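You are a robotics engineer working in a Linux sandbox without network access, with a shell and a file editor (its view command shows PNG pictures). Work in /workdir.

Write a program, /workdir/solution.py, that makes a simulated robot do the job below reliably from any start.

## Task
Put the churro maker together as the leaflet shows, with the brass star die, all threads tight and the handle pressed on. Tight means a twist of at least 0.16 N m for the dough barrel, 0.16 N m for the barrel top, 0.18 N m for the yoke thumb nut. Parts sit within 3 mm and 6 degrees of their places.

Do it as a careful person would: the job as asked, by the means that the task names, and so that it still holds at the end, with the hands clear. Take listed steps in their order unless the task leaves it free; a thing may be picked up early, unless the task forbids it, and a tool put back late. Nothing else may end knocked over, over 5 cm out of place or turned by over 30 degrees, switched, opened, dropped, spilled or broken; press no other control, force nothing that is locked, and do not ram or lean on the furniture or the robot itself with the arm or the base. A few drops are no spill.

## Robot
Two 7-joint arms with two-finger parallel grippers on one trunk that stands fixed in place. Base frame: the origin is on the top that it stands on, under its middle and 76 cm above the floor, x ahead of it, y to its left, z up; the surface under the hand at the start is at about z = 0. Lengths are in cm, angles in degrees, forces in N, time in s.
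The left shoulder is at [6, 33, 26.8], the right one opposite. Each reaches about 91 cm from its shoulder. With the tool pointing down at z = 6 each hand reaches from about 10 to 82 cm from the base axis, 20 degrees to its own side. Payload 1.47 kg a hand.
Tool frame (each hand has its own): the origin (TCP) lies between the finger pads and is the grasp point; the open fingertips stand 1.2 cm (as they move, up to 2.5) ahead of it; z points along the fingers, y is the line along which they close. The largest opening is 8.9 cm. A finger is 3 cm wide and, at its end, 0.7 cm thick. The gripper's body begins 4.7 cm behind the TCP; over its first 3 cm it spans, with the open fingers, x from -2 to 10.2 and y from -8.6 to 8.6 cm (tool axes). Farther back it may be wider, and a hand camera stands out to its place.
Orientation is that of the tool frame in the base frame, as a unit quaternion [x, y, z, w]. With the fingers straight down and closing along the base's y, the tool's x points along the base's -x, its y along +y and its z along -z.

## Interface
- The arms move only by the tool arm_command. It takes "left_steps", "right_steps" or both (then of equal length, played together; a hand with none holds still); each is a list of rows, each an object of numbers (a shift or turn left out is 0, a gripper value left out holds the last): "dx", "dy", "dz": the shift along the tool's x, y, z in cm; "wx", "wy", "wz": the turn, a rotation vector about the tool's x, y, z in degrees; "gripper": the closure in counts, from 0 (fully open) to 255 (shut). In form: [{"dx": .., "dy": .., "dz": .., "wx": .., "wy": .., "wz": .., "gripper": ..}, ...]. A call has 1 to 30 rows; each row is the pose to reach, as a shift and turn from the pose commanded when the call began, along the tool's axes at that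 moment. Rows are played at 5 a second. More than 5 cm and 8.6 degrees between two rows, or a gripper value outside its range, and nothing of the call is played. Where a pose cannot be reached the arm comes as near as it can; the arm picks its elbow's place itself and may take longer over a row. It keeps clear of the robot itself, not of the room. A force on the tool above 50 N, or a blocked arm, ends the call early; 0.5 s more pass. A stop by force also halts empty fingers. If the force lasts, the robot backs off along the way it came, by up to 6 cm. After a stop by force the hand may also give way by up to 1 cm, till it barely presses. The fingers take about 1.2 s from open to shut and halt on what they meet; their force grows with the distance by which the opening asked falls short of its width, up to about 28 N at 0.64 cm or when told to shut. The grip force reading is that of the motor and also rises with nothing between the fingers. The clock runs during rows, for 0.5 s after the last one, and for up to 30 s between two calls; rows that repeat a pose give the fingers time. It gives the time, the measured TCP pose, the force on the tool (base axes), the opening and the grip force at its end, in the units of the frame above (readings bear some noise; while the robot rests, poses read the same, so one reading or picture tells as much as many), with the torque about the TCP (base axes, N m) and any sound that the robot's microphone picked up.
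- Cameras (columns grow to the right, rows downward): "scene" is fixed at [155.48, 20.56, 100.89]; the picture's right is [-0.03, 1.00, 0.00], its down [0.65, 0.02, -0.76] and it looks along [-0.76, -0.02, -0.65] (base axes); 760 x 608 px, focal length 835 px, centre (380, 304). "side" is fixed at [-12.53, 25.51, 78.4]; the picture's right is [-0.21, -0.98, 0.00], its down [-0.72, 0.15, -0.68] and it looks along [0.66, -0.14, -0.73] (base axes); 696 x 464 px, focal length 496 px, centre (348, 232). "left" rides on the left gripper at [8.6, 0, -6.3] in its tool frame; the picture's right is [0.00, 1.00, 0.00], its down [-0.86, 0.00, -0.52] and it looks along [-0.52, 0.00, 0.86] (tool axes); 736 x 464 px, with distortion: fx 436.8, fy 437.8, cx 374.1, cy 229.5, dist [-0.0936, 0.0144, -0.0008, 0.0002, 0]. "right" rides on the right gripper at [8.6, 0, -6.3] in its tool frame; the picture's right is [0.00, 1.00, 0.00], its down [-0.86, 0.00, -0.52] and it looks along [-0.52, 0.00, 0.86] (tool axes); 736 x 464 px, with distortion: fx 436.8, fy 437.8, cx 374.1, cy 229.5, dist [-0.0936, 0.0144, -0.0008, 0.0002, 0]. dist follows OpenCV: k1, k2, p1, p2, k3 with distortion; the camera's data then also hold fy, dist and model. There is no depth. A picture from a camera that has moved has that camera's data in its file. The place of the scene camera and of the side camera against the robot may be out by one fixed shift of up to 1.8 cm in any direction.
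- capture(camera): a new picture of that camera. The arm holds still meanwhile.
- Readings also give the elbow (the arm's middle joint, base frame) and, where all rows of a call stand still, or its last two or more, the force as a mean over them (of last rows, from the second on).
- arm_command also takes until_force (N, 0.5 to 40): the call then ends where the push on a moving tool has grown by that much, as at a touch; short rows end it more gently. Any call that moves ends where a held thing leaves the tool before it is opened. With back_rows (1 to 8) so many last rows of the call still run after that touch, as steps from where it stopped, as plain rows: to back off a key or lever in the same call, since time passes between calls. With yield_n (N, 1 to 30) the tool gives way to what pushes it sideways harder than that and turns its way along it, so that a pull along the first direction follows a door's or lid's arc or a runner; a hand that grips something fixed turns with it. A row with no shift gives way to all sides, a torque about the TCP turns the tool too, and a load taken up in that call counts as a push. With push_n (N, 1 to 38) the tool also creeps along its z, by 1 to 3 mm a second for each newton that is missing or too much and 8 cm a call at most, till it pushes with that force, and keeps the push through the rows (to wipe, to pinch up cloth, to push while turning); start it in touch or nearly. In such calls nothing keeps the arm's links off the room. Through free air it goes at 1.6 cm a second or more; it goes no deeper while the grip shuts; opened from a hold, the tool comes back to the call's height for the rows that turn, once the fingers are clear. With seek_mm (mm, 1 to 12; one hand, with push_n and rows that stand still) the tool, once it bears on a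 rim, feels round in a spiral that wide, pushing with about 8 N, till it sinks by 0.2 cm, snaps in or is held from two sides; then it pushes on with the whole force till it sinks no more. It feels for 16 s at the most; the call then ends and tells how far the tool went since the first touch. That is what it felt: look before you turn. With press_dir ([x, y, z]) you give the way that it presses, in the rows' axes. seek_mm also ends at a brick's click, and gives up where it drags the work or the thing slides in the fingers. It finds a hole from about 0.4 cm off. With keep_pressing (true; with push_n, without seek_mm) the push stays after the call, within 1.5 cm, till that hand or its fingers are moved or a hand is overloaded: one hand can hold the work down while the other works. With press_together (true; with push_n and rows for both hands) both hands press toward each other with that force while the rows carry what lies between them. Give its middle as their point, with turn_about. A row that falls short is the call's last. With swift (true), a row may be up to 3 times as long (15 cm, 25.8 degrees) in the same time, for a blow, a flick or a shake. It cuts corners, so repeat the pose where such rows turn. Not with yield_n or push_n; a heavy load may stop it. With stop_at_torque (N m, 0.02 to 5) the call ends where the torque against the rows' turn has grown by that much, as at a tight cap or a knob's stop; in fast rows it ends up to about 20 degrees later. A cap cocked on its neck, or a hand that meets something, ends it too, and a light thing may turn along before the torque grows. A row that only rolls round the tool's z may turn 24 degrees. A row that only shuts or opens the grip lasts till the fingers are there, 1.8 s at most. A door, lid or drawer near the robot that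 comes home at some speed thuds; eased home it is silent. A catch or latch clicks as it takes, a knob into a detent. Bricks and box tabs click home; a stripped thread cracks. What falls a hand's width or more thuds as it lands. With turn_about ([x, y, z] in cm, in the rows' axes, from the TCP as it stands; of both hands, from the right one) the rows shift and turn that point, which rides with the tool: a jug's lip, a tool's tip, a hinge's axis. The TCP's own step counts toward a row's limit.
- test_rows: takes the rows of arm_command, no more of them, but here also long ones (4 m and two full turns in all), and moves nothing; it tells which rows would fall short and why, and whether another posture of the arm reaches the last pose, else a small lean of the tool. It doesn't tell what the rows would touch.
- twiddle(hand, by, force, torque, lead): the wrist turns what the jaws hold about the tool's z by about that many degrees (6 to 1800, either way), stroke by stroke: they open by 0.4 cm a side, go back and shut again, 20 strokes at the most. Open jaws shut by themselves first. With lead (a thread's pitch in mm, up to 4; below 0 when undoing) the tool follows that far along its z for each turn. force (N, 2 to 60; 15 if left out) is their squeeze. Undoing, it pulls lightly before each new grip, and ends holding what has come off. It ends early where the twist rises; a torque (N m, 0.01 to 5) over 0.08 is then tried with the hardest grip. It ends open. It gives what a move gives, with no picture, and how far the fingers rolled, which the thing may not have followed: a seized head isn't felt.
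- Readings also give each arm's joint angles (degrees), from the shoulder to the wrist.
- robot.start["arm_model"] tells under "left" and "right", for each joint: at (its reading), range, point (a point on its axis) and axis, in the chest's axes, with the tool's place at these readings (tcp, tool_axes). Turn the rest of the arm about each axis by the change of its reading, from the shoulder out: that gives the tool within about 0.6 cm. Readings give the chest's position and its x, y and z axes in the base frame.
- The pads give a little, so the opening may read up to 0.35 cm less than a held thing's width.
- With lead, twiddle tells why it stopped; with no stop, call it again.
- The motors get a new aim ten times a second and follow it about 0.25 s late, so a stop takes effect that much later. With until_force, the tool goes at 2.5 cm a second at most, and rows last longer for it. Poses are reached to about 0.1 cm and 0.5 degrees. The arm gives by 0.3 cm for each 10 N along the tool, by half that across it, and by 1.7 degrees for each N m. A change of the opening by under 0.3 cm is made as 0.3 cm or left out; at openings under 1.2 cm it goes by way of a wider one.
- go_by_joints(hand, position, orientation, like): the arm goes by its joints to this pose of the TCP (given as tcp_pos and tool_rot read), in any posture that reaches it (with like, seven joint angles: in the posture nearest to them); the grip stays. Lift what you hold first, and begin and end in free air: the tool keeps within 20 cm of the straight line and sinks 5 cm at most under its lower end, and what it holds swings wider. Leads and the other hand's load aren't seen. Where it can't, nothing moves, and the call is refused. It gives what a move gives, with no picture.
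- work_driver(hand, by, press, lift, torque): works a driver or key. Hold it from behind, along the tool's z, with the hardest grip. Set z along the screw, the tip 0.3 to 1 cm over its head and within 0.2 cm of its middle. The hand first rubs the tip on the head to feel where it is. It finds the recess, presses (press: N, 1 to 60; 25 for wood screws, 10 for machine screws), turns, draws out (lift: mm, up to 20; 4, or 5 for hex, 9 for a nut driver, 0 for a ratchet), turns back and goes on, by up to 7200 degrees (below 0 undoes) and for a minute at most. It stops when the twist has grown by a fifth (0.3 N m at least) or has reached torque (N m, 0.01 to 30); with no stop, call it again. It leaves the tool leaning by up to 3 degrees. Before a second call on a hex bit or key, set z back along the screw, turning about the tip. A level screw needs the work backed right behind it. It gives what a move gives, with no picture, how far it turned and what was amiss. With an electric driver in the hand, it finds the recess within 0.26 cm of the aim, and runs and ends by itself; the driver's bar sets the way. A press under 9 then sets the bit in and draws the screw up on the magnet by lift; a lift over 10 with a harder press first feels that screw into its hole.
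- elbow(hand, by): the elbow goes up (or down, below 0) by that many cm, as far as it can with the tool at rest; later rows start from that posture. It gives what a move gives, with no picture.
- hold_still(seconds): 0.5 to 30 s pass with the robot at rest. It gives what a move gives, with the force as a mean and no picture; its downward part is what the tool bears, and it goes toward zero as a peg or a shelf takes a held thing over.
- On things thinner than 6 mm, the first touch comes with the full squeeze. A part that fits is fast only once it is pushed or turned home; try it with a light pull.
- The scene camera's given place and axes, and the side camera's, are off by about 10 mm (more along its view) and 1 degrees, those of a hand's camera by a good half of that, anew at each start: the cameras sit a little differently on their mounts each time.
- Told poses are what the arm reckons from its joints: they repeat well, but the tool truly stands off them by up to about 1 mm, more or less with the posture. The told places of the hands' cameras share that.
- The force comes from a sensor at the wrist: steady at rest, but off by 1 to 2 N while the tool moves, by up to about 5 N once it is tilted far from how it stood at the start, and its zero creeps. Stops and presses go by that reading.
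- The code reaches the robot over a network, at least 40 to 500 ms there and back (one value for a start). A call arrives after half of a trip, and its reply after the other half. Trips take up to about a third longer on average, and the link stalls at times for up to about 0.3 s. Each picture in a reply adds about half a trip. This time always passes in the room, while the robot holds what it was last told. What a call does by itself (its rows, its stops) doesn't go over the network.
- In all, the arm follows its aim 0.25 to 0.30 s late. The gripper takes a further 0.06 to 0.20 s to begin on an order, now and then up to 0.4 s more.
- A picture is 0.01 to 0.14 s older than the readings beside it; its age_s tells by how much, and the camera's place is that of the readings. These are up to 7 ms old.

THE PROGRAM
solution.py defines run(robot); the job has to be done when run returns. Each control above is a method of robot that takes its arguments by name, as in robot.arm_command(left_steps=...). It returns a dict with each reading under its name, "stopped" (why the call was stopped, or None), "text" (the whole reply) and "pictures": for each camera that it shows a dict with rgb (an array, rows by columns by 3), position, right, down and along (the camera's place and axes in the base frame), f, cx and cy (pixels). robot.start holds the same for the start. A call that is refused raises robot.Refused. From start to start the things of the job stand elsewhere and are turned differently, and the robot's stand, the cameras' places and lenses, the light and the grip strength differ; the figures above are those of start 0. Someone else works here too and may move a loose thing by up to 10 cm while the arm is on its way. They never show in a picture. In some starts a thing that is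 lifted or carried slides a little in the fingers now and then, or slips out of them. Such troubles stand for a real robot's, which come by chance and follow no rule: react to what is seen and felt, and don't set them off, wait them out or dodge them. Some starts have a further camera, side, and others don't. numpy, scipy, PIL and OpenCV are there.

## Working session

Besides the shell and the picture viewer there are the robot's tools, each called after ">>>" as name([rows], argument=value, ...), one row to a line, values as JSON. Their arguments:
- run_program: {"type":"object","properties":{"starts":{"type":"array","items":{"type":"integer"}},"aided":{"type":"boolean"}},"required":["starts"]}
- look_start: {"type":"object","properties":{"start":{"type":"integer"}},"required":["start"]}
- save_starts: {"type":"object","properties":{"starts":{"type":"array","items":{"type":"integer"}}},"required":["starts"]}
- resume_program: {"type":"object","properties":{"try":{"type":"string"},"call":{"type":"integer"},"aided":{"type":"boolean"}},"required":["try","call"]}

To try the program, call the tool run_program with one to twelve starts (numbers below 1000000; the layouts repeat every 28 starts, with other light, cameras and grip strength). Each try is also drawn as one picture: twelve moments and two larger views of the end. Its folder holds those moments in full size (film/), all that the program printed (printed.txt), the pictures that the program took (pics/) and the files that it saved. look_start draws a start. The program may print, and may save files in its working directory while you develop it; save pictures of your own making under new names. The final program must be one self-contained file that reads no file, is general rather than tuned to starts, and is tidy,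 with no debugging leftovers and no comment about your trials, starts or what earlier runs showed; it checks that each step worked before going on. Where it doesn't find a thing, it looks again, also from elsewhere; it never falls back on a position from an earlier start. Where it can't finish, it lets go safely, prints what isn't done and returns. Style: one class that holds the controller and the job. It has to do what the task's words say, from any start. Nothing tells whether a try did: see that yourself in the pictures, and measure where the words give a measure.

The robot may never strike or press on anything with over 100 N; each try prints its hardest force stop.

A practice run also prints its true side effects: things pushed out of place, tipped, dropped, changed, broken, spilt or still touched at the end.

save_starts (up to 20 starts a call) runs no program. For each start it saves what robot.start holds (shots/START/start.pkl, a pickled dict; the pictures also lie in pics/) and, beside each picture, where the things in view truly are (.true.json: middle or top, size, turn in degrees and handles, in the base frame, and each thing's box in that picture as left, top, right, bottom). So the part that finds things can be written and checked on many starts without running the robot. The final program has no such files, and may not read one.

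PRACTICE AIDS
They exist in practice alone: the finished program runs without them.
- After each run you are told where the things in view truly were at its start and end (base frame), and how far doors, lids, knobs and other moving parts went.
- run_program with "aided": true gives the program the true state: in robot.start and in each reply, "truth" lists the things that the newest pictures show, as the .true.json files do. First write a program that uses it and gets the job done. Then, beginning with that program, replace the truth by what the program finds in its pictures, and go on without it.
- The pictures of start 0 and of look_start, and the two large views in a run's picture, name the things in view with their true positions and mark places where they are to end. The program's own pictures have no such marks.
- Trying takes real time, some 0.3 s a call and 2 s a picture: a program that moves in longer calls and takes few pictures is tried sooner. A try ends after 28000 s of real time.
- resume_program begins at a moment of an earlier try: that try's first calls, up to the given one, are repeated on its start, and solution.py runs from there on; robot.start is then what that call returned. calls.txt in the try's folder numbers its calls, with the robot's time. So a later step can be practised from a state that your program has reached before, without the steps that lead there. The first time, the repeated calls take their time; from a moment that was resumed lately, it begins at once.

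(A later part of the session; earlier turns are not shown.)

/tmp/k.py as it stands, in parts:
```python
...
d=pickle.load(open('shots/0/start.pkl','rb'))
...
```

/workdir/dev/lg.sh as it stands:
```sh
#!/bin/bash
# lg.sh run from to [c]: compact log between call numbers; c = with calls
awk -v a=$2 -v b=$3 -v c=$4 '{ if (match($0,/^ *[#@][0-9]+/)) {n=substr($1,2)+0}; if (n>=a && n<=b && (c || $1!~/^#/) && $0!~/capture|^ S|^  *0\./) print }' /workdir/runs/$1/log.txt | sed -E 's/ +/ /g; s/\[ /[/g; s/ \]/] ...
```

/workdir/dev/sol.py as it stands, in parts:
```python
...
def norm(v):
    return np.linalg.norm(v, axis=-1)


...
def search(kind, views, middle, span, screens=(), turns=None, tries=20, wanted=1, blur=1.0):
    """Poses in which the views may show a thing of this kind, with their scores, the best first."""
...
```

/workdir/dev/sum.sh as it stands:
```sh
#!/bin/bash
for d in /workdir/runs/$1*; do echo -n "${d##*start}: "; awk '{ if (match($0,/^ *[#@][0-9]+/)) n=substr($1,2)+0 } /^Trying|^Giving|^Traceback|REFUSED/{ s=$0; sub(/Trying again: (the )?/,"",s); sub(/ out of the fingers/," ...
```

>>> run_program(starts=[84,87,88,96,97,100,103,105,106,109,110,111], aided=true)

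```text
start 84: the program ran to its end; ended at 1089 s after 606 calls; force stops 0; side effects: none; picture: runs/019_start84/film.png
truly, at the start (base frame, cm): churro maker stand middle [51.5, 8.3, 4.4], turned 35.0 degrees; drip saucer middle [31.7, 0.0, 1.7], turned 39.0 degrees; two-armed yoke middle [15.2, 5.6, 1.8], turned 51.0 degrees; star die middle [22.4, -13.8, 1.6], turned -142.0 degrees; die gasket middle [24.0, -6.3, 1.9], turned 39.0 degrees; dough plunger middle [66.7, 39.5, 8.2], turned 39.0 degrees; yoke thumb nut middle [73.2, 10.0, 2.0], turned 56.0 degrees; yoke thumb nut middle [81.7, 29.0, 2.0], turned -153.0 degrees; dough barrel middle [65.5, 28.2, 3.6], turned 91.0 degrees; barrel top middle [75.1, 46.6, 1.1], turned -29.0 degrees; cross handle middle [73.2, 33.1, 2.0], turned -42.0 degrees; plain die middle [38.1, -7.7, 2.6], turned 39.0 degrees; churro maker leaflet middle [35.4, 43.4, 13.3], turned 42.0 degrees; churro die board middle [27.2, -2.4, 1.2], turned 39.0 degrees
truly, at the end (base frame, cm): churro maker stand middle [51.4, 8.3, 4.4], turned 35.0 degrees; drip saucer middle [51.5, 8.3, 2.6], turned -151.0 degrees; two-armed yoke middle [51.4, 8.3, 7.5], turned 35.0 degrees; star die middle [51.4, 8.2, 7.7], turned -65.0 degrees; die gasket middle [51.4, 8.2, 9.2], turned 72.0 degrees; dough plunger middle [51.4, 8.3, 16.8], turned -31.0 degrees; yoke thumb nut middle [46.3, 4.7, 8.7], turned 146.0 degrees; yoke thumb nut middle [56.5, 11.9, 8.7], turned 170.0 degrees; dough barrel middle [51.4, 8.3, 13.2], turned -65.0 degrees; barrel top middle [51.4, 8.3, 18.8], turned 60.0 degrees; cross handle middle [51.4, 8.3, 24.0], turned 35.0 degrees; churro maker leaflet middle [35.4, 43.4, 13.3], turned 42.0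 degrees
END sim 1089 real 1605 cpu 101 calls 606

start 87: the program did not end by itself; ended at 88 s after 44 calls; force stops 0; side effects: none; picture: runs/019_start87/film.png
truly, at the start (base frame, cm): churro maker stand middle [51.5, 16.0, 4.4], turned 36.0 degrees; drip saucer middle [34.0, 1.1, 1.7], turned 36.0 degrees; two-armed yoke middle [16.0, 7.0, 1.8], turned -138.0 degrees; star die middle [22.2, -15.1, 1.6], turned 131.0 degrees; die gasket middle [25.9, -4.7, 1.9], turned 36.0 degrees; dough plunger middle [74.6, 45.7, 7.3], turned 44.0 degrees; yoke thumb nut middle [52.8, 37.5, 1.1], turned -143.0 degrees; yoke thumb nut middle [71.6, 22.7, 2.0], turned -49.0 degrees; dough barrel middle [62.1, 34.9, 6.4], turned 36.0 degrees; barrel top middle [79.3, 29.4, 2.0], turned 162.0 degrees; cross handle middle [86.4, 22.8, 2.0], turned 33.0 degrees; churro maker leaflet middle [37.4, 45.8, 13.3], turned 33.0 degrees; plain die middle [39.9, -7.0, 2.6], turned 36.0 degrees; churro die board middle [29.4, -1.0, 1.2], turned 36.0 degrees; churro barrel board middle [71.6, 29.4, 0.7], turned 36.0 degrees
truly, at the end (base frame, cm): churro maker stand middle [51.5, 16.0, 4.4], turned 36.0 degrees; drip saucer middle [34.0, 1.1, 1.7], turned 36.0 degrees; two-armed yoke middle [16.0, 7.0, 1.8], turned -138.0 degrees; star die middle [22.2, -15.1, 1.6], turned 131.0 degrees; die gasket middle [25.9, -4.7, 1.9], turned 36.0 degrees; dough plunger middle [74.6, 45.7, 7.3], turned 44.0 degrees; yoke thumb nut middle [52.8, 37.5, 1.1], turned -143.0 degrees; yoke thumb nut middle [71.6, 22.7, 2.0], turned -49.0 degrees; dough barrel middle [62.1, 34.9, 6.4], turned 36.0 degrees; barrel top middle [79.3, 29.4, 2.0], turned 162.0 degrees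; cross handle middle [86.4, 22.8, 2.0], turned 33.0 degrees; churro barrel board middle [71.6, 29.4, 0.7], turned 36.0 degrees; plain die middle [39.9, -7.0, 2.6], turned 36.0 degrees; churro die board middle [29.4, -1.0, 1.2], turned 36.0 degrees; churro maker leaflet middle [37.4, 45.8, 13.3], turned 33.0 degrees

start 88: the program ran to its end; ended at 2153 s after 1249 calls; force stops 0; side effects: cp handle on the floor; picture: runs/019_start88/film.png
truly, at the start (base frame, cm): churro maker stand middle [43.8, 30.7, 4.4], turned 41.0 degrees; drip saucer middle [32.6, 15.8, 1.7], turned 56.0 degrees; two-armed yoke middle [14.8, 19.2, 1.8], turned 173.0 degrees; star die middle [43.0, 0.0, 1.6], turned 84.0 degrees; die gasket middle [27.1, 7.5, 1.9], turned 56.0 degrees; dough plunger middle [55.7, 68.5, 8.2], turned 172.0 degrees; yoke thumb nut middle [62.4, 41.9, 2.0], turned 50.0 degrees; yoke thumb nut middle [55.5, 61.6, 2.0], turned -86.0 degrees; dough barrel middle [48.5, 55.8, 3.6], turned -44.0 degrees; barrel top middle [59.0, 51.0, 2.0], turned -10.0 degrees; cross handle middle [65.0, 64.0, 1.7], turned -43.0 degrees; churro maker leaflet middle [20.9, 61.2, 13.3], turned 56.0 degrees; plain die middle [41.0, 10.3, 2.6], turned 56.0 degrees; churro barrel board middle [57.9, 55.5, 0.7], turned 56.0 degrees; churro die board middle [29.0, 12.2, 1.2], turned 56.0 degrees
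truly, at the end (base frame, cm): churro maker stand middle [43.8, 30.8, 4.4], turned 41.0 degrees; drip saucer middle [43.9, 30.8, 2.6], turned 157.0 degrees; two-armed yoke middle [43.9, 30.9, 7.5], turned -140.0 degrees; star die middle [43.9, 30.9, 7.7], turned 24.0 degrees; die gasket middle [43.9, 30.9, 9.2], turned 109.0 degrees; dough plunger middle [43.9, 30.9, 16.8], turned -13.0 degrees; yoke thumb nut middle [39.1, 26.8, 8.7], turned -100.0 degrees; yoke thumb nut middle [48.6, 34.9, 8.7], turned 6.0 degrees; dough barrel middle [43.9, 30.9, 13.2], turned 11.0 degrees; barrel top middle [43.9, 30.9, 18.9], turned -169.0 degrees; cross handle middle [83.2, -31.0, -74.9], turned -151.0 degrees; churro maker leaflet middle [20.9, 61.2, 13.3], turned 56.0 degrees
truly, parts that move: capper bell slides from 0 (shut) to 20 (open) mm: -0 at the start, -0 to -0 on the way, -0 at the end
Giving up: the handle isn't found. Not fitted: handle.
END sim 2153 real 2829 cpu 307 calls 1249

start 96: the program ran to its end; ended at 1148 s after 629 calls; force stops 0; side effects: none; picture: runs/019_start96/film.png
truly, at the start (base frame, cm): churro maker stand middle [46.1, -11.8, 4.4], turned 66.0 degrees; drip saucer middle [44.5, -30.8, 1.7], turned 77.0 degrees; two-armed yoke middle [35.1, -33.8, 1.8], turned 77.0 degrees; star die middle [37.1, -48.4, 1.6], turned -24.0 degrees; die gasket middle [42.3, -40.5, 1.9], turned 77.0 degrees; dough plunger middle [59.5, 27.8, 7.3], turned -128.0 degrees; yoke thumb nut middle [39.1, 20.5, 2.0], turned 129.0 degrees; yoke thumb nut middle [66.5, 9.9, 2.0], turned 162.0 degrees; dough barrel middle [43.2, 13.1, 6.4], turned 77.0 degrees; barrel top middle [57.2, 17.2, 2.0], turned 167.0 degrees;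 cross handle middle [51.1, 31.8, 1.6], turned -111.0 degrees; churro maker leaflet middle [20.1, 5.5, 13.3], turned 78.0 degrees; churro die board middle [42.5, -35.4, 1.2], turned 77.0 degrees; plain die middle [54.3, -33.0, 2.6], turned 77.0 degrees; churro barrel board middle [54.0, 15.3, 0.7], turned 77.0 degrees
truly, at the end (base frame, cm): churro maker stand middle [46.0, -11.8, 4.4], turned 66.0 degrees; drip saucer middle [46.1, -11.8, 2.6], turned 86.0 degrees; two-armed yoke middle [46.0, -11.9, 7.5], turned 66.0 degrees; star die middle [46.0, -11.8, 7.7], turned 56.0 degrees; die gasket middle [46.0, -11.8, 9.2], turned -160.0 degrees; dough plunger middle [46.0, -11.9, 16.8], turned -125.0 degrees; yoke thumb nut middle [48.6, -6.2, 8.7], turned -115.0 degrees; yoke thumb nut middle [43.5, -17.5, 8.7], turned 24.0 degrees; dough barrel middle [46.0, -11.9, 13.2], turned 48.0 degrees; barrel top middle [46.0, -11.9, 18.9], turned -177.0 degrees; cross handle middle [46.0, -11.9, 24.0], turned 65.0 degrees; capper bell middle [4.4, -81.1, 26.5], slid to -0.0 (shut 0.0, open 2.0); crown capper middle [4.0, -82.6, 18.5], turned 167.0 degrees
truly, parts that move: capper bell slides from 0 (shut) to 20 (open) mm: -0 at the start, -0 to -0 on the way, -0 at the end
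Trying again: the gasket slipped out of the fingers.
END sim 1148 real 1634 cpu 98 calls 629

start 97: the program ran to its end; ended at 1311 s after 623 calls; force stops 0; side effects: none; picture: runs/019_start97/film.png
truly, at the start (base frame, cm): churro maker stand middle [41.5, 32.1, 4.4], turned 18.0 degrees; drip saucer middle [33.3, 13.9, 1.7], turned 54.0 degrees; two-armed yoke middle [16.4, 15.6, 1.8], turned 2.0 degrees; star die middle [29.5, -3.1, 1.6], turned -86.0 degrees; die gasket middle [27.4, 5.9, 1.9], turned 54.0 degrees; dough plunger middle [54.1, 63.4, 8.2], turned 54.0 degrees; yoke thumb nut middle [62.6, 44.5, 2.0], turned 97.0 degrees; yoke thumb nut middle [72.0, 54.7, 2.0], turned 3.0 degrees; dough barrel middle [49.3, 55.2, 6.4], turned 54.0 degrees; barrel top middle [69.6, 41.9, 2.0], turned 147.0 degrees; cross handle middle [66.0, 62.7, 1.8], turned -67.0 degrees; plain die middle [41.3, 8.0, 2.6], turned 54.0 degrees; churro die board middle [29.5, 10.5, 1.2], turned 54.0 degrees; churro maker leaflet middle [23.0, 59.3, 13.3], turned 58.0 degrees; churro barrel board middle [60.0, 52.9, 0.7], turned 54.0 degrees
truly, at the end (base frame, cm): churro maker stand middle [41.5, 32.0, 4.4], turned 18.0 degrees; drip saucer middle [41.5, 32.0, 2.6], turned 57.0 degrees; two-armed yoke middle [41.5, 32.0, 7.5], turned 17.0 degrees; star die middle [41.5, 32.0, 7.7], turned -68.0 degrees; die gasket middle [41.5, 32.0, 9.2], turned 138.0 degrees; dough plunger middle [41.5, 32.0, 16.8], turned -153.0 degrees; yoke thumb nut middle [35.6, 30.1, 8.7], turned 20.0 degrees; yoke thumb nut middle [47.4, 33.9, 8.7], turned 102.0 degrees; dough barrel middle [41.5, 32.0, 13.2], turned -175.0 degrees; barrel top middle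 [41.5, 32.0, 18.8], turned -5.0 degrees; cross handle middle [41.5, 32.0, 24.0], turned 18.0 degrees; churro maker leaflet middle [23.0, 59.3, 13.3], turned 58.0 degrees
Trying again: the fingers didn't get the gasket.
END sim 1311 real 1779 cpu 97 calls 623

start 100: the program ran to its end; ended at 1380 s after 788 calls; force stops 0; side effects: none; picture: runs/019_start100/film.png
truly, at the start (base frame, cm): churro maker stand middle [54.9, 0.3, 4.4], turned 58.0 degrees; drip saucer middle [36.9, -12.1, 1.7], turned 48.0 degrees; two-armed yoke middle [24.3, -25.7, 0.9], turned -43.0 degrees; star die middle [35.5, -23.5, 2.5], turned 38.0 degrees; die gasket middle [30.1, -19.5, 1.9], turned 48.0 degrees; dough plunger middle [86.5, 32.7, 1.1], turned -10.0 degrees; yoke thumb nut middle [81.6, 12.1, 1.1], turned -129.0 degrees; yoke thumb nut middle [71.4, 41.7, 1.1], turned -1.0 degrees; dough barrel middle [57.1, 28.9, 3.6], turned 31.0 degrees; barrel top middle [74.0, 12.6, 2.0], turned 40.0 degrees; cross handle middle [67.9, 18.6, 2.0], turned -109.0 degrees; plain die middle [44.3, -18.8, 2.6], turned 48.0 degrees; churro maker leaflet middle [31.5, 33.4, 13.3], turned 45.0 degrees; churro die board middle [32.8, -15.1, 1.2], turned 48.0 degrees
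truly, at the end (base frame, cm): churro maker stand middle [54.8, 0.3, 4.4], turned 58.0 degrees; drip saucer middle [54.8, 0.3, 2.6], turned 106.0 degrees; two-armed yoke middle [54.8, 0.4, 7.5], turned -123.0 degrees; star die middle [54.8, 0.4, 7.7], turned 65.0 degrees; die gasket middle [54.8, 0.4, 9.2], turned 92.0 degrees; dough plunger middle [54.9, 0.4, 16.8], turned -134.0 degrees; yoke thumb nut middle [51.5, -4.9, 8.7], turned 97.0 degrees; yoke thumb nut middle [58.1, 5.6, 8.7], turned -110.0 degrees; dough barrel middle [54.8, 0.4, 13.2], turned -71.0 degrees; barrel top middle [54.8, 0.4, 18.9], turned 17.0 degrees; cross handle middle [54.9, 0.4, 24.0], turned -122.0 degrees; churro maker leaflet middle [32.5, 32.3, 13.3], turned 49.0 degrees
Trying again: the fingers met something on the way to the thumb nut.
END sim 1380 real 1972 cpu 173 calls 788

start 103: the program ran to its end; ended at 368 s after 185 calls; force stops 0; side effects: none; picture: runs/019_start103/film.png
truly, at the start (base frame, cm): churro maker stand middle [46.3, -1.0, 4.4], turned 35.0 degrees; drip saucer middle [22.4, 4.2, 1.6], turned -98.0 degrees; two-armed yoke middle [21.7, -8.0, 1.8], turned 35.0 degrees; star die middle [28.4, -22.3, 2.5], turned 110.0 degrees; die gasket middle [22.5, -17.8, 1.9], turned 35.0 degrees; dough plunger middle [79.4, 23.2, 2.3], turned 80.0 degrees; yoke thumb nut middle [69.7, -0.3, 2.0], turned -36.0 degrees; yoke thumb nut middle [83.3, 9.5, 2.0], turned 166.0 degrees; barrel top middle [79.9, 20.4, 1.8], turned 4.0 degrees; cross handle middle [71.3, 13.1, 2.0], turned 46.0 degrees; plain die middle [36.4, -20.2, 2.6], turned 35.0 degrees; churro maker leaflet middle [58.3, 20.4, 9.0], turned 68.0 degrees; churro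 die board middle [26.0, -14.1, 1.2], turned 35.0 degrees; churro barrel board middle [68.5, 15.9, 0.7], turned 35.0 degrees
truly, at the end (base frame, cm): churro maker stand middle [49.8, -1.5, 4.4], turned 44.0 degrees; drip saucer middle [49.7, -1.5, 2.6], turned -143.0 degrees; two-armed yoke middle [50.9, -16.2, 1.9], turned -60.0 degrees; star die middle [28.4, -22.3, 2.5], turned 110.0 degrees; die gasket middle [22.5, -17.8, 1.9], turned 35.0 degrees; dough plunger middle [79.4, 23.3, 2.3], turned 80.0 degrees; yoke thumb nut middle [69.7, -0.3, 2.0], turned -36.0 degrees; yoke thumb nut middle [83.3, 9.5, 2.0], turned 166.0 degrees; barrel top middle [79.9, 20.4, 1.8], turned 4.0 degrees; cross handle middle [71.3, 13.1, 2.0], turned 46.0 degrees
Giving up: the stand isn't found. Not fitted: yoke, thumb nut, thumb nut, star die, gasket, barrel, plunger, barrel top, handle.
END sim 368 real 659 cpu 48 calls 185

start 105: the program ran to its end; ended at 1436 s after 887 calls; force stops 0; side effects: none; picture: runs/019_start105/film.png
truly, at the start (base frame, cm): churro maker stand middle [45.1, 32.5, 4.4], turned 64.0 degrees; drip saucer middle [34.5, 13.3, 1.7], turned 54.0 degrees; two-armed yoke middle [20.5, 0.7, 0.9], turned -35.0 degrees; star die middle [17.5, 19.5, 2.5], turned 19.0 degrees; die gasket middle [28.6, 5.2, 1.9], turned 54.0 degrees; dough plunger middle [59.7, 63.6, 8.2], turned 59.0 degrees; yoke thumb nut middle [72.7, 37.9, 1.1], turned 106.0 degrees; yoke thumb nut middle [78.5, 44.3, 1.2], turned 55.0 degrees; dough barrel middle [47.1, 56.8, 3.6], turned 175.0 degrees; barrel top middle [78.1, 55.5, 1.5], turned -165.0 degrees; cross handle middle [63.8, 52.7, 2.0], turned -98.0 degrees; churro maker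 leaflet middle [24.9, 57.1, 13.3], turned 57.0 degrees; plain die middle [42.6, 7.3, 2.6], turned 54.0 degrees; churro die board middle [30.8, 9.8, 1.2], turned 54.0 degrees; churro barrel board middle [61.5, 51.7, 0.7], turned 54.0 degrees
truly, at the end (base frame, cm): churro maker stand middle [45.0, 32.5, 4.4], turned 64.0 degrees; drip saucer middle [44.9, 32.4, 2.6], turned -92.0 degrees; two-armed yoke middle [45.0, 32.5, 7.5], turned 65.0 degrees; star die middle [45.0, 32.5, 7.7], turned 66.0 degrees; die gasket middle [45.0, 32.5, 9.2], turned 90.0 degrees; dough plunger middle [45.0, 32.5, 16.8], turned -11.0 degrees; yoke thumb nut middle [42.3, 26.9, 8.7], turned 49.0 degrees; yoke thumb nut middle [47.7, 38.0, 8.7], turned -26.0 degrees; dough barrel middle [45.0, 32.5, 13.2], turned 41.0 degrees; barrel top middle [45.0, 32.5, 18.9], turned -31.0 degrees; cross handle middle [45.0, 32.5, 24.0], turned -116.0 degrees; churro maker leaflet middle [24.9, 57.1, 13.3], turned 57.0 degrees
Trying again: the yoke didn't go onto the stand.
END sim 1436 real 2030 cpu 136 calls 887

start 106: the program ran to its end; ended at 1217 s after 672 calls; force stops 0; side effects: none; picture: runs/019_start106/film.png
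truly, at the start (base frame, cm): churro maker stand middle [49.3, -9.6, 4.4], turned 95.0 degrees; drip saucer middle [44.8, -28.4, 1.7], turned 79.0 degrees; two-armed yoke middle [35.5, -31.7, 1.8], turned 79.0 degrees; star die middle [25.2, -27.4, 1.6], turned 62.0 degrees; die gasket middle [42.9, -38.2, 1.9], turned 79.0 degrees; dough plunger middle [54.8, 21.1, 8.2], turned -162.0 degrees; yoke thumb nut middle [39.8, 32.6, 1.1], turned 148.0 degrees; yoke thumb nut middle [59.5, 12.0, 2.0], turned 173.0 degrees; dough barrel middle [43.2, 16.4, 3.6], turned 4.0 degrees; barrel top middle [61.3, 27.6, 1.7], turned 72.0 degrees; cross handle middle [69.9, 13.4, 1.7], turned -91.0 degrees; churro maker leaflet middle [18.2, 7.0, 13.3], turned 78.0 degrees; churro barrel board middle [52.9, 17.9, 0.7], turned 79.0 degrees; churro die board middle [42.9, -33.1, 1.2], turned 79.0 degrees; plain die middle [54.6, -30.3, 2.6], turned 79.0 degrees
truly, at the end (base frame, cm): churro maker stand middle [49.3, -9.6, 4.4], turned 95.0 degrees; drip saucer middle [49.3, -9.6, 2.6], turned 100.0 degrees; two-armed yoke middle [49.4, -9.6, 7.5], turned -85.0 degrees; star die middle [49.4, -9.6, 7.7], turned -104.0 degrees; die gasket middle [49.4, -9.7, 9.2], turned -158.0 degrees; dough plunger middle [49.3, -9.6, 16.8], turned 7.0 degrees; yoke thumb nut middle [48.8, -3.4, 8.7], turned 112.0 degrees; yoke thumb nut middle [49.8, -15.8, 8.7], turned 139.0 degrees; dough barrel middle [49.4, -9.6, 13.2], turned -41.0 degrees; barrel top middle [49.4, -9.6, 18.8], turned -38.0 degrees; cross handle middle [49.3, -9.6, 24.0], turned -86.0 degrees; capper bell middle [6.2, -79.9, 26.5], slid to -0.0 (shut 0.0, open 2.0); crown capper middle [5.9, -81.4, 18.5], turned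 169.0 degrees; unsealed sauce bottle middle [-10.4, -60.4, 10.7], turned 169.0 degrees
truly, parts that move: capper bell slides from 0 (shut) to 20 (open) mm: -0 at the start, -0 to -0 on the way, -0 at the end
Trying again: a move was stopped: stopped (left hand): the arm was blocked (upper arm on something outside); the commanded pose isEND sim 1216 real 1774 cpu 140 calls 672

start 109: the program ran to its end; ended at 1687 s after 880 calls; force stops 0; side effects: none; picture: runs/019_start109/film.png
truly, at the start (base frame, cm): churro maker stand middle [52.0, 0.2, 4.4], turned 77.0 degrees; drip saucer middle [50.9, -19.0, 1.7], turned 77.0 degrees; two-armed yoke middle [33.4, -23.5, 1.8], turned 127.0 degrees; star die middle [61.0, -28.5, 2.5], turned 175.0 degrees; die gasket middle [48.6, -28.7, 1.9], turned 77.0 degrees; dough plunger middle [74.1, 37.9, 7.3], turned -22.0 degrees; yoke thumb nut middle [73.3, 18.2, 2.0], turned -155.0 degrees; yoke thumb nut middle [50.8, 38.6, 2.0], turned -131.0 degrees; dough barrel middle [57.5, 29.6, 3.6], turned -3.0 degrees; barrel top middle [60.5, 41.1, 1.1], turned 160.0 degrees; cross handle middle [70.0, 29.1, 2.0], turned -21.0 degrees; churro maker leaflet middle [22.1, 17.1, 13.3], turned 81.0 degrees; plain die middle [60.6, -21.2, 2.6], turned 77.0 degrees; churro die board middle [48.8, -23.6, 1.2], turned 77.0 degrees; churro barrel board middle [60.4, 27.1, 0.7], turned 77.0 degrees
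truly, at the end (base frame, cm): churro maker stand middle [52.0, 0.3, 4.4], turned 77.0 degrees; drip saucer middle [52.0, 0.3, 2.6], turned -171.0 degrees; two-armed yoke middle [52.1, 0.3, 7.5], turned -103.0 degrees; star die middle [52.1, 0.3, 7.7], turned 57.0 degrees; die gasket middle [52.0, 0.4, 9.2], turned 107.0 degrees; dough plunger middle [52.1, 0.3, 16.8], turned -114.0 degrees; yoke thumb nut middle [50.6, -5.8, 8.7], turned 46.0 degrees; yoke thumb nut middle [53.4, 6.3, 8.7], turned -74.0 degrees; dough barrel middle [52.1, 0.3, 13.2], turned 112.0 degrees; barrel top middle [52.1, 0.3, 18.8], turned 144.0 degrees; cross handle middle [52.1, 0.3, 24.0], turned 77.0 degrees; crown capper middle [10.3, -70.7, 18.5], turned 167.0 degrees; unsealed sauce bottle middle [-5.3, -49.2, 10.7], turned 167.0 degrees
Trying again: the handle didn't go onto the plunger.
END sim 1687 real 2399 cpu 188 calls 880

start 110: the program ran to its end; ended at 1327 s after 647 calls; force stops 0; side effects: none; picture: runs/019_start110/film.png
truly, at the start (base frame, cm): churro maker stand middle [49.9, 7.4, 4.4], turned 59.0 degrees; drip saucer middle [41.1, -13.4, 1.7], turned 57.0 degrees; two-armed yoke middle [23.8, -16.8, 1.8], turned -97.0 degrees; star die middle [48.3, -27.2, 2.5], turned 0.0 degrees; die gasket middle [35.6, -21.8, 1.9], turned 57.0 degrees; dough plunger middle [69.6, 43.6, 7.3], turned 119.0 degrees; yoke thumb nut middle [73.8, 11.4, 2.0], turned 44.0 degrees; yoke thumb nut middle [79.1, 17.9, 2.0], turned -164.0 degrees; dough barrel middle [52.4, 30.3, 3.5], turned 125.0 degrees; barrel top middle [69.2, 23.8, 2.0], turned 145.0 degrees; cross handle middle [65.6, 36.2, 2.0], turned -54.0 degrees; churro maker leaflet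 middle [26.5, 32.4, 13.3], turned 58.0 degrees; churro die board middle [37.5, -17.1, 1.2], turned 57.0 degrees; plain die middle [49.5, -18.9, 2.6], turned 57.0 degrees; churro barrel board middle [65.8, 26.6, 0.7], turned 57.0 degrees
truly, at the end (base frame, cm): churro maker stand middle [49.8, 7.4, 4.4], turned 58.0 degrees; drip saucer middle [49.9, 7.4, 2.6], turned 55.0 degrees; two-armed yoke middle [49.8, 7.4, 7.5], turned 59.0 degrees; star die middle [49.8, 7.4, 7.7], turned 26.0 degrees; die gasket middle [49.8, 7.4, 9.2], turned 84.0 degrees; dough plunger middle [49.9, 7.4, 16.8], turned 177.0 degrees; yoke thumb nut middle [46.6, 2.1, 8.7], turned 27.0 degrees; yoke thumb nut middle [53.1, 12.7, 8.7], turned -179.0 degrees; dough barrel middle [49.8, 7.4, 13.2], turned -65.0 degrees; barrel top middle [49.8, 7.4, 18.8], turned -1.0 degrees; cross handle middle [49.9, 7.4, 24.0], turned 58.0 degrees; churro maker leaflet middle [27.1, 32.1, 13.3], turned 59.0 degrees
Trying again: the yoke slipped out of the fingers.
END sim 1327 real 1865 cpu 142 calls 647

start 111: the program ran to its end; ended at 1461 s after 647 calls; force stops 0; side effects: none; picture: runs/019_start111/film.png
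truly, at the start (base frame, cm): churro maker stand middle [46.7, 34.8, 4.4], turned 52.0 degrees; drip saucer middle [35.5, 20.4, 1.7], turned 54.0 degrees; two-armed yoke middle [23.4, 1.4, 0.9], turned 158.0 degrees; star die middle [45.4, 5.2, 1.6], turned 161.0 degrees; die gasket middle [29.6, 12.3, 1.9], turned 54.0 degrees; dough plunger middle [82.6, 69.0, 1.0], turned -2.0 degrees; yoke thumb nut middle [68.7, 45.8, 2.0], turned 60.0 degrees; yoke thumb nut middle [64.9, 57.2, 2.0], turned 2.0 degrees; dough barrel middle [54.9, 63.8, 3.6], turned -5.0 degrees; barrel top middle [58.6, 74.6, 1.9], turned 159.0 degrees; cross handle middle [71.3, 65.4, 1.9], turned -126.0 degrees; plain die middle [43.6, 14.5, 2.6], turned 54.0 degrees; churro die board middle [31.7, 17.0, 1.2], turned 54.0 degrees; churro maker leaflet middle [23.3, 66.7, 13.3], turned 55.0 degrees; churro barrel board middle [62.3, 59.0, 0.7], turned 54.0 degrees
truly, at the end (base frame, cm): churro maker stand middle [46.7, 34.7, 4.4], turned 52.0 degrees; drip saucer middle [46.8, 34.8, 2.6], turned -130.0 degrees; two-armed yoke middle [46.8, 34.8, 7.5], turned 52.0 degrees; star die middle [46.8, 34.7, 7.7], turned -168.0 degrees; die gasket middle [46.8, 34.7, 9.2], turned 105.0 degrees; dough plunger middle [46.8, 34.8, 16.8], turned 145.0 degrees; yoke thumb nut middle [42.9, 29.9, 8.7], turned 36.0 degrees; yoke thumb nut middle [50.6, 39.6, 8.7], turned 129.0 degrees; dough barrel middle [46.8, 34.8, 13.2], turned 8.0 degrees; barrel top middle [46.8, 34.8, 18.9], turned 120.0 degrees; cross handle middle [46.8, 34.8, 24.0], turned -128.0 degrees; churro maker leaflet middle [23.3, 66.7, 13.3], turned 55.0 degrees
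Trying again: the handle isn't where it was.
END sim 1461 real 2068 cpu 156 calls 647
```

```bash
cd /workdir
dev/sum.sh 019_; tail -n 4 runs/019_start87/log.txt | cut -c1-200; ls -la runs/019_start87 | cut -c20-; cat runs/019_start87/printed.txt | tail -5; tail -2 runs/019_start87/calls.txt
```

```text
100: 86   #86 REFUSED go_by_joints it found no way there; nothing mo 88   #88 REFUSED go_by_joints it found no way there; nothing mo 90   #90 REFUSED go_by_joints it found no way there; nothing mo 90 arm refused a move. 93   #93 REFUSED go_by_joints it found no way there; nothing mo 94   #94 REFUSED go_by_joints it found no way there; nothing mo 95   #95 REFUSED go_by_joints it found no way there; nothing mo 95 arm refused a move. 98   #98 REFUSED go_by_joints it found no way there; nothing mo 99   #99 REFUSED go_by_joints it found no way there; nothing mo 100   #100 REFUSED go_by_joints it found no way there; nothing m 100 arm refused a move. 103   #103 REFUSED go_by_joints it found no way there; nothing m 104   #104 REFUSED go_by_joints it found no way there; nothing m 105   #105 REFUSED go_by_joints it found no way there; nothing m 105 arm refused a move. 108   #108 REFUSED go_by_joints it found no way there; nothing m 109   #109 REFUSED go_by_joints it found no way there; nothing m 110   #110 REFUSED go_by_joints it found no way there; nothing m 110 arm refused a move. 113   #113 REFUSED go_by_joints it found no way there; nothing m 114   #114 REFUSED go_by_joints it found no way there; nothing m 115   #115 REFUSED go_by_joints it found no way there; nothing m 115 arm refused a move. 118   #118 REFUSED go_by_joints it found no way there; nothing m 119   #119 REFUSED go_by_joints it found no way there; nothing m 120   #120 REFUSED go_by_joints it found no way there;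 nothing m 120 arm refused a move. 123   #123 REFUSED go_by_joints it found no way there; nothing m 124   #124 REFUSED go_by_joints it found no way there; nothing m 125   #125 REFUSED go_by_joints it found no way there; nothing m 125 arm refused a move. 128   #128 REFUSED go_by_joints it found no way there; nothing m 129   #129 REFUSED go_by_joints it found no way there; nothing m 130   #130 REFUSED go_by_joints it found no way there; nothing m 130 arm refused a move. 133   #133 REFUSED go_by_joints it found no way there; nothing m 134   #134 REFUSED go_by_joints it found no way there; nothing m 135   #135 REFUSED go_by_joints it found no way there; nothing m 135 arm refused a move. 213 fingers met something on the way to the thumb nut. + 513 down 605 down 626 down (777 snap) 780 press 
103: 127 LOST 134 LOST 148 LOST 176 LOST 176 Giving up: the stand isn't found.  182 down 
105: 293 NOINS 293 yoke didn't go onto the stand. 300 down 445 down 668 down (876 snap) 879 press 
106: 310 down 419 down 599 a move was stopped: stopped (left hand): the arm was blocked + + + (662 snap) 664 press 
109: 303 star die slipped. 419 down 433 barrel slipped. 455 down 538 plunger slipped. (539 thud) 560 down 581 down 696 handle isn't where it was. 827 NOINS 827 handle didn't go onto the plunger. 834 down (870 snap) 872 press 
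110: (92 thud) 92 yoke slipped. 410 down 430 down (637 snap) 639 press 
111: 377 down 466 down 486 down 602 handle isn't where it was. (636 snap) 639 press 
84: 388 down (596 snap) 598 press 
87: 
88: 204 NOINS 204 yoke didn't go onto the stand. 211 down 479 gasket has turned in the fingers. 487 down 578 down (808 thud,) 881 LOST 881 handle can't be gripped where it seems to lie. 954 LOST + 982 LOST + + 1033 LOST 1055 LOST 1087 fingers met something on the way to the handle. 1090 LOST 1097 LOST 1146 fingers didn't get the handle. 1162 LOST 1205 LOST 1208 handle isn't where it was. 1210 LOST 1217 LOST 1232 LOST 1247 LOST 1247 Giving up: the handle isn't found.  
96: 119 thumb nut slipped. 358 gasket slipped. (619 snap) 621 press 
97: 334 fingers didn't get the gasket. + (613 snap) 615 press 
 S plunger at[74.59 45.67  7.18] tilt0.2 err[-0.01 -0.03 -0.12] ttilt0 
 S yoke at[16.    6.99  1.69] tilt0.0 err[ 0.   -0.01 -0.11] ttilt0 
 S barrel at[62.07 34.86  6.33] tilt0.5 err[-0.03 -0.04 -0.07] ttilt0 
 S [0.66 0.36 0.63 0.46 0.73 0.52 0.53 0.17 0.57 0.69 0.72 0.73 0.7  0.66 0.74 0.66 0.68 0.46] [0.53 0.54 0.43 0.66 0.36 0.63 0.46 0.73 0.52 0.53 0.17 0.57]

 agent    4096 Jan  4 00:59 .
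 agent    4096 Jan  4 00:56 ..
 agent     890 Jan  1  1970 calls.txt
 agent    4096 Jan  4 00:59 film
 agent 1462352 Jan  1  1970 film.png
 agent    4149 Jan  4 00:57 log.txt
 agent    4096 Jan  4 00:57 pics
 agent       0 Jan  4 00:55 printed.txt
 agent   96333 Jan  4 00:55 solution.py
43 87.7 s go_by_joints
44 87.9 s capture
```

```bash
cd /workdir && dev/lg.sh 019_start88 760 900 | cut -c1-150 | head -24; dev/lg.sh 019_start88 798 810 c | cut -c1-110
```

```text
@760 inspect: =.78 handle tilt20.0 err[-.03 -.01 .08] ttilt19 [.33 .78]
@760 plan: left cost5.22 lean45/51 g[-2.32 . 2.85] seat
@770 held: [-3.87 .03 .78] ax[35.86 -.3] handle tilt6.5 rel[-.22 .01 24.63] err[-.11 -.04 -.27] [.61]
@772 line_up: seat[44.12 30.83] off[.09 .01] [.61 .35]
@774 held: [-3.94 .02 .77] ax[35.84 -.38] handle tilt.3 rel[.1 -.06 24.96] err[-.06 -.05 -.34] ttilt7 [.43]
@806 insert: True z23.55 [.61 .35 .43]
@815 inspect: =.34 handle tilt73.2 rel[5.05 7.03 1.49] err[-40.66 71.36 76.71] [.77 .21 .26 .13 .23 .34]
@822 seek: 16 handle tilt105.5 err[-54.48 56.82 75.15] [.29 .13 .06 .11]
@833 inspect: =.39 handle tilt30.0 err[-57.56 56. 75.76] [.19 .14 .05 .01 .39 .03 -1.]
@844 seek: 35 handle tilt173.3 err[-22.07 55.94 75.84] [.32 .21 .16 .29]
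@850 inspect: =.35 handle tilt176.8 err[-15.48 65.55 77.09] [.29 .35]
@875 seek: 60 handle tilt179.4 err[-10.37 102.81 76.02] [.29 .2 .25 .17]
@881 inspect: =.22 handle tilt179.4 err[-10.37 102.81 76.02] LOST [.14 .22]
@881 plan: NONE
Trying again: the handle can't be gripped where it seems to lie.
@891 inspect: =.41 handle tilt45.9 err[-57.62 56.08 75.41] [.34 .41 . .06]
@898 seek: 16 handle tilt116.1 err[-49.53 50.82 75.67] [.42 -1. .15 .18]
 #798 arm l p[42.06,29.23,26.89] F[-1.1,1.3,.9] Tz.15 w2.2/26.6 
 #799 arm l p[42.09,29.13,27.03] F[-1.1,1.3,.8] Tz.16 w2.2/27.0 
 #800 arm l p[42.13,29.22,26.69] F[-1.2,1.1,2.0] Tz.15 w2.2/26.6  row 5 : th
 #801 arm l p[42.04,29.16,26.9] F[-1.1,.8,.7] Tz.13 w2.2/27.0 
 #802 arm l p[42.27,29.17,26.96] F[-1.2,1.2,.6] Tz.16 w2.2/26.0 
 #803 arm l p[42.24,29.26,26.7] F[-1.3,1.0,1.7] Tz.14 w2.2/26.4  row 5 : th
 #804 arm l p[42.19,29.11,26.91] F[-1.1,1.1,.8] Tz.14 w2.2/27.0 
 #805 arm l p[42.06,29.19,26.96] F[-.9,1.1,.5] Tz.14 w2.2/26.4 
 #806 arm l p[42.11,29.14,26.63] F[-1.0,1.1,.9] Tz.15 w2.2/26.9  row 5 : th
@806 insert: True z23.55 [.61 .35 .43]
 #807 arm l p[42.0,29.12,26.64] F[-1.1,1.2,1.3] Tz.16 w3.43/.0 
 #808 arm l p[45.28,31.81,31.73] F[-1.1,.9,1.3] Tz.14 w3.39/.1 heard: thud, thud
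 #809 arm l p[45.27,31.78,31.73] F[-1.0,1.0,1.2] Tz.14 w8.86/.0 
 #810 go_ l p[44.06,30.84,38.59] F[.0,.3,.1] Tz.0 w8.86/.0 
```

```bash
cd /workdir && cat runs/019_*/log.txt | grep "inspect:" | python3 -c "
import sys,re,collections,numpy as np
D=collections.defaultdict(list);F=[]
for l in sys.stdin:
    m=re.search(r'=([\d.]+) (.*?) at.*err\[(.*?)\]',l)
    if m: (D[m[2]] if np.linalg.norm(np.fromstring(m[3],sep=' '))<1 else F).append(float(m[1]))
for k,v in D.items(): print(k,len(v),sorted(v)[:5],np.median(v))
print(sorted(F)[::-1][:12])
"; dev/lg.sh 019_start100 78 92 c | cut -c1-120; grep -E "^  #(85|87|89|136|137|14[0-9]) " runs/019_start100/log.txt | grep -v capt | cut -c1-80 | head -5;  grep -E "^(  #|@)(59[5-9]|60[0-9]|61[0-9]) " runs/019_start106/log.txt | grep -vE "capt|recover" | cut -c1-112
```

```text
drip saucer 25 [0.64, 0.71, 0.76, 0.78, 0.79] 0.83
yoke 28 [0.56, 0.62, 0.66, 0.66, 0.69] 0.735
thumb nut 64 [0.57, 0.63, 0.64, 0.65, 0.68] 0.765
star die 24 [0.63, 0.64, 0.65, 0.68, 0.7] 0.73
gasket 36 [0.75, 0.75, 0.75, 0.77, 0.78] 0.83
barrel 41 [0.6, 0.61, 0.65, 0.67, 0.67] 0.74
plunger 27 [0.49, 0.49, 0.52, 0.53, 0.53] 0.64
barrel top 30 [0.66, 0.7, 0.71, 0.72, 0.72] 0.785
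handle 35 [0.54, 0.68, 0.68, 0.69, 0.7] 0.75
stand 1 [0.69] 0.69
[0.57, 0.53, 0.5, 0.46, 0.45, 0.43, 0.43, 0.41, 0.41, 0.39, 0.37, 0.35]
 #78 go_ l p[54.83,.33,14.77] F[.5,.0,-.2] Tz.01 w8.89/.0 
@79 inspect: =.86 drip saucer rel[-.06 -.04 1.92] err[-.04 .06 .12] [.78 .41 .7 .86 .86 .52]
@79 plan: left cost1.73 lean0/1 g[-4.7 . 2.8] seat
 #80 arm l p[54.84,.33,14.77] F[.7,.0,-.1] Tz.0 w8.89/.1 
 #81 go_ l p[24.36,-25.67,14.84] F[.4,-.4,-.2] Tz.0 w8.89/.0 
 #83 go_ l p[21.61,-17.05,45.77] F[.1,-.2,.1] Tz.01 w8.89/.0 
 #84 go_ l p[24.32,-25.71,14.86] F[.2,-.2,-.5] Tz.0 w8.89/.1 
 #86 REFUSED go_by_joints it found no way there; nothing moved
 #87 go_ l p[24.35,-25.7,16.07] F[.6,.0,.1] Tz.0 w8.89/.0 
 #88 REFUSED go_by_joints it found no way there; nothing moved
 #89 go_ l p[24.33,-25.65,16.68] F[.7,.1,.0] Tz.0 w8.89/.0 
 #90 REFUSED go_by_joints it found no way there; nothing moved
Trying again: the arm refused a move.
 #91 arm l p[24.33,-25.65,16.69] F[.7,.2,.0] Tz.0 w8.89/.0 
@91 plan: left cost2.03 lean0/1 g[-4.7 . 2.8] seat
 #92 arm l p[24.33,-25.65,16.68] F[.7,.1,.0] Tz.0 w8.89/.1 
  #87 go_ l t138 p[24.35,-25.7,16.07] q[71,31,2,85,-1,63,-29] F[0.6,0.0,0.1] Tz0
  #89 go_ l t139 p[24.33,-25.65,16.68] q[71,31,2,85,-1,64,-29] F[0.7,0.1,0.0] Tz
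  #136 arm l t169 p[24.33,-25.65,16.68] q[71,31,2,85,-1,64,-29] F[0.7,0.3,0.1] T
  #137 go_ l t174 p[30.56,50.24,39.98] q[-34,-32,-1,118,0,94,-29] F[0.5,0.0,0.0]
  #140 go_ r t180 p[54.86,0.29,29.98] q[36,24,-2,74,1,82,0] F[-0.2,0.0,-0.2] Tz0
  #595 go_ l t1056 p[69.79,13.43,16.0] q[18,44,-2,64,1,72,0] F[0.2,0.3,0.0] Tz0.0 w8.88/0.1 
  #597 go_ l t1059 p[69.8,13.43,15.95] q[18,44,-1,64,1,71,115] F[0.2,0.4,0.0] Tz0.0 w8.88/0.0 
@598 t1059 inspect: =0.71 handle at[69.91 13.43  1.78] tilt19.4 err[0.01 0.03 0.08] ttilt19 [0.61 0.71]
@598 t1059 plan: left cost10.52 lean60/59 g[-1.67 -0.    2.7 ] seat []
  #599 go_ l t1066 p[69.88,15.84,11.24] q[4,57,4,53,26,82,3] F[0.0,-0.2,-0.2] Tz0.0 w8.88/0.0 stopped (left hand
  #600 arm l t1067 p[69.92,15.83,11.35] q[4,57,4,53,26,82,3] F[0.0,-0.3,-0.1] Tz-0.02 w8.88/0.0 
@600 t1067 plan: left cost10.82 lean60/59 g[-1.67 -0.    2.7 ] seat []
  #601 arm l t1070 p[69.92,15.83,11.35] q[4,57,4,53,26,82,3] F[0.2,-0.3,-0.2] Tz-0.02 w8.88/0.0 
  #602 go_ l t1073 p[69.91,13.46,15.86] q[18,44,-1,64,1,72,114] F[0.1,0.3,0.0] Tz0.0 w8.88/0.1 
  #604 go_ l t1076 p[69.9,13.51,15.81] q[17,44,0,64,0,71,0] F[0.0,0.8,0.0] Tz0.0 w8.88/0.0 
  #606 go_ l t1079 p[69.93,13.43,15.78] q[15,45,3,64,-2,72,-114] F[0.1,0.5,-0.1] Tz0.0 w8.88/0.2 
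@607 t1079 inspect: =0.72 handle at[69.93 13.47  1.81] tilt19.7 err[0.03 0.07 0.11] ttilt19 [0.38 0.72]
@607 t1079 plan: left cost10.85 lean60/59 g[-1.67 -0.    2.7 ] seat []
  #608 go_ l t1085 p[69.84,15.99,10.9] q[4,56,5,54,23,81,-104] F[0.2,-0.2,-0.4] Tz-0.01 w8.88/0.0 stopped (left 
  #609 arm l t1085 p[69.83,15.98,10.9] q[4,56,5,54,23,81,-104] F[0.0,-0.2,-0.2] Tz-0.01 w8.88/0.0 
@609 t1085 plan: left cost11.15 lean60/59 g[-1.67 -0.    2.7 ] seat []
  #610 arm l t1088 p[69.83,15.98,10.9] q[4,56,5,54,23,81,-104] F[0.0,-0.2,-0.3] Tz-0.01 w8.88/0.0 
  #611 go_ l t1090 p[69.97,13.58,15.77] q[18,45,-1,64,1,72,-115] F[-0.1,0.3,-0.2] Tz-0.01 w8.88/0.1 
  #613 go_ l t1093 p[69.98,13.46,15.79] q[18,45,-2,64,1,72,-1] F[0.1,0.5,-0.2] Tz0.0 w8.88/0.0 
  #615 go_ l t1096 p[69.96,13.49,15.83] q[18,44,-1,64,1,71,115] F[-0.1,0.3,-0.2] Tz0.0 w8.88/0.1 
@616 t1096 inspect: =0.72 handle at[69.94 13.39  1.72] tilt19.7 err[ 0.04 -0.01  0.02] ttilt19 [0.52 0.72]
@616 t1096 plan: left cost11.41 lean60/59 g[-1.59 -0.    2.75] seat []
  #617 go_ l t1102 p[70.7,16.38,9.27] q[2,62,3,48,28,84,-6] F[-0.3,2.7,-1.4] Tz0.18 w8.88/0.1 stopped (left hand
  #618 arm l t1103 p[70.77,16.26,9.58] q[3,62,4,47,27,84,-5] F[0.0,-0.3,-0.3] Tz-0.01 w8.88/0.1 
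@618 t1103 plan: left cost11.71 lean60/59 g[-1.59 -0.    2.75] seat []
  #619 arm l t1106 p[70.77,16.26,9.59] q[3,62,4,47,27,84,-5] F[0.0,-0.3,-0.2] Tz-0.01 w8.88/0.1 
```

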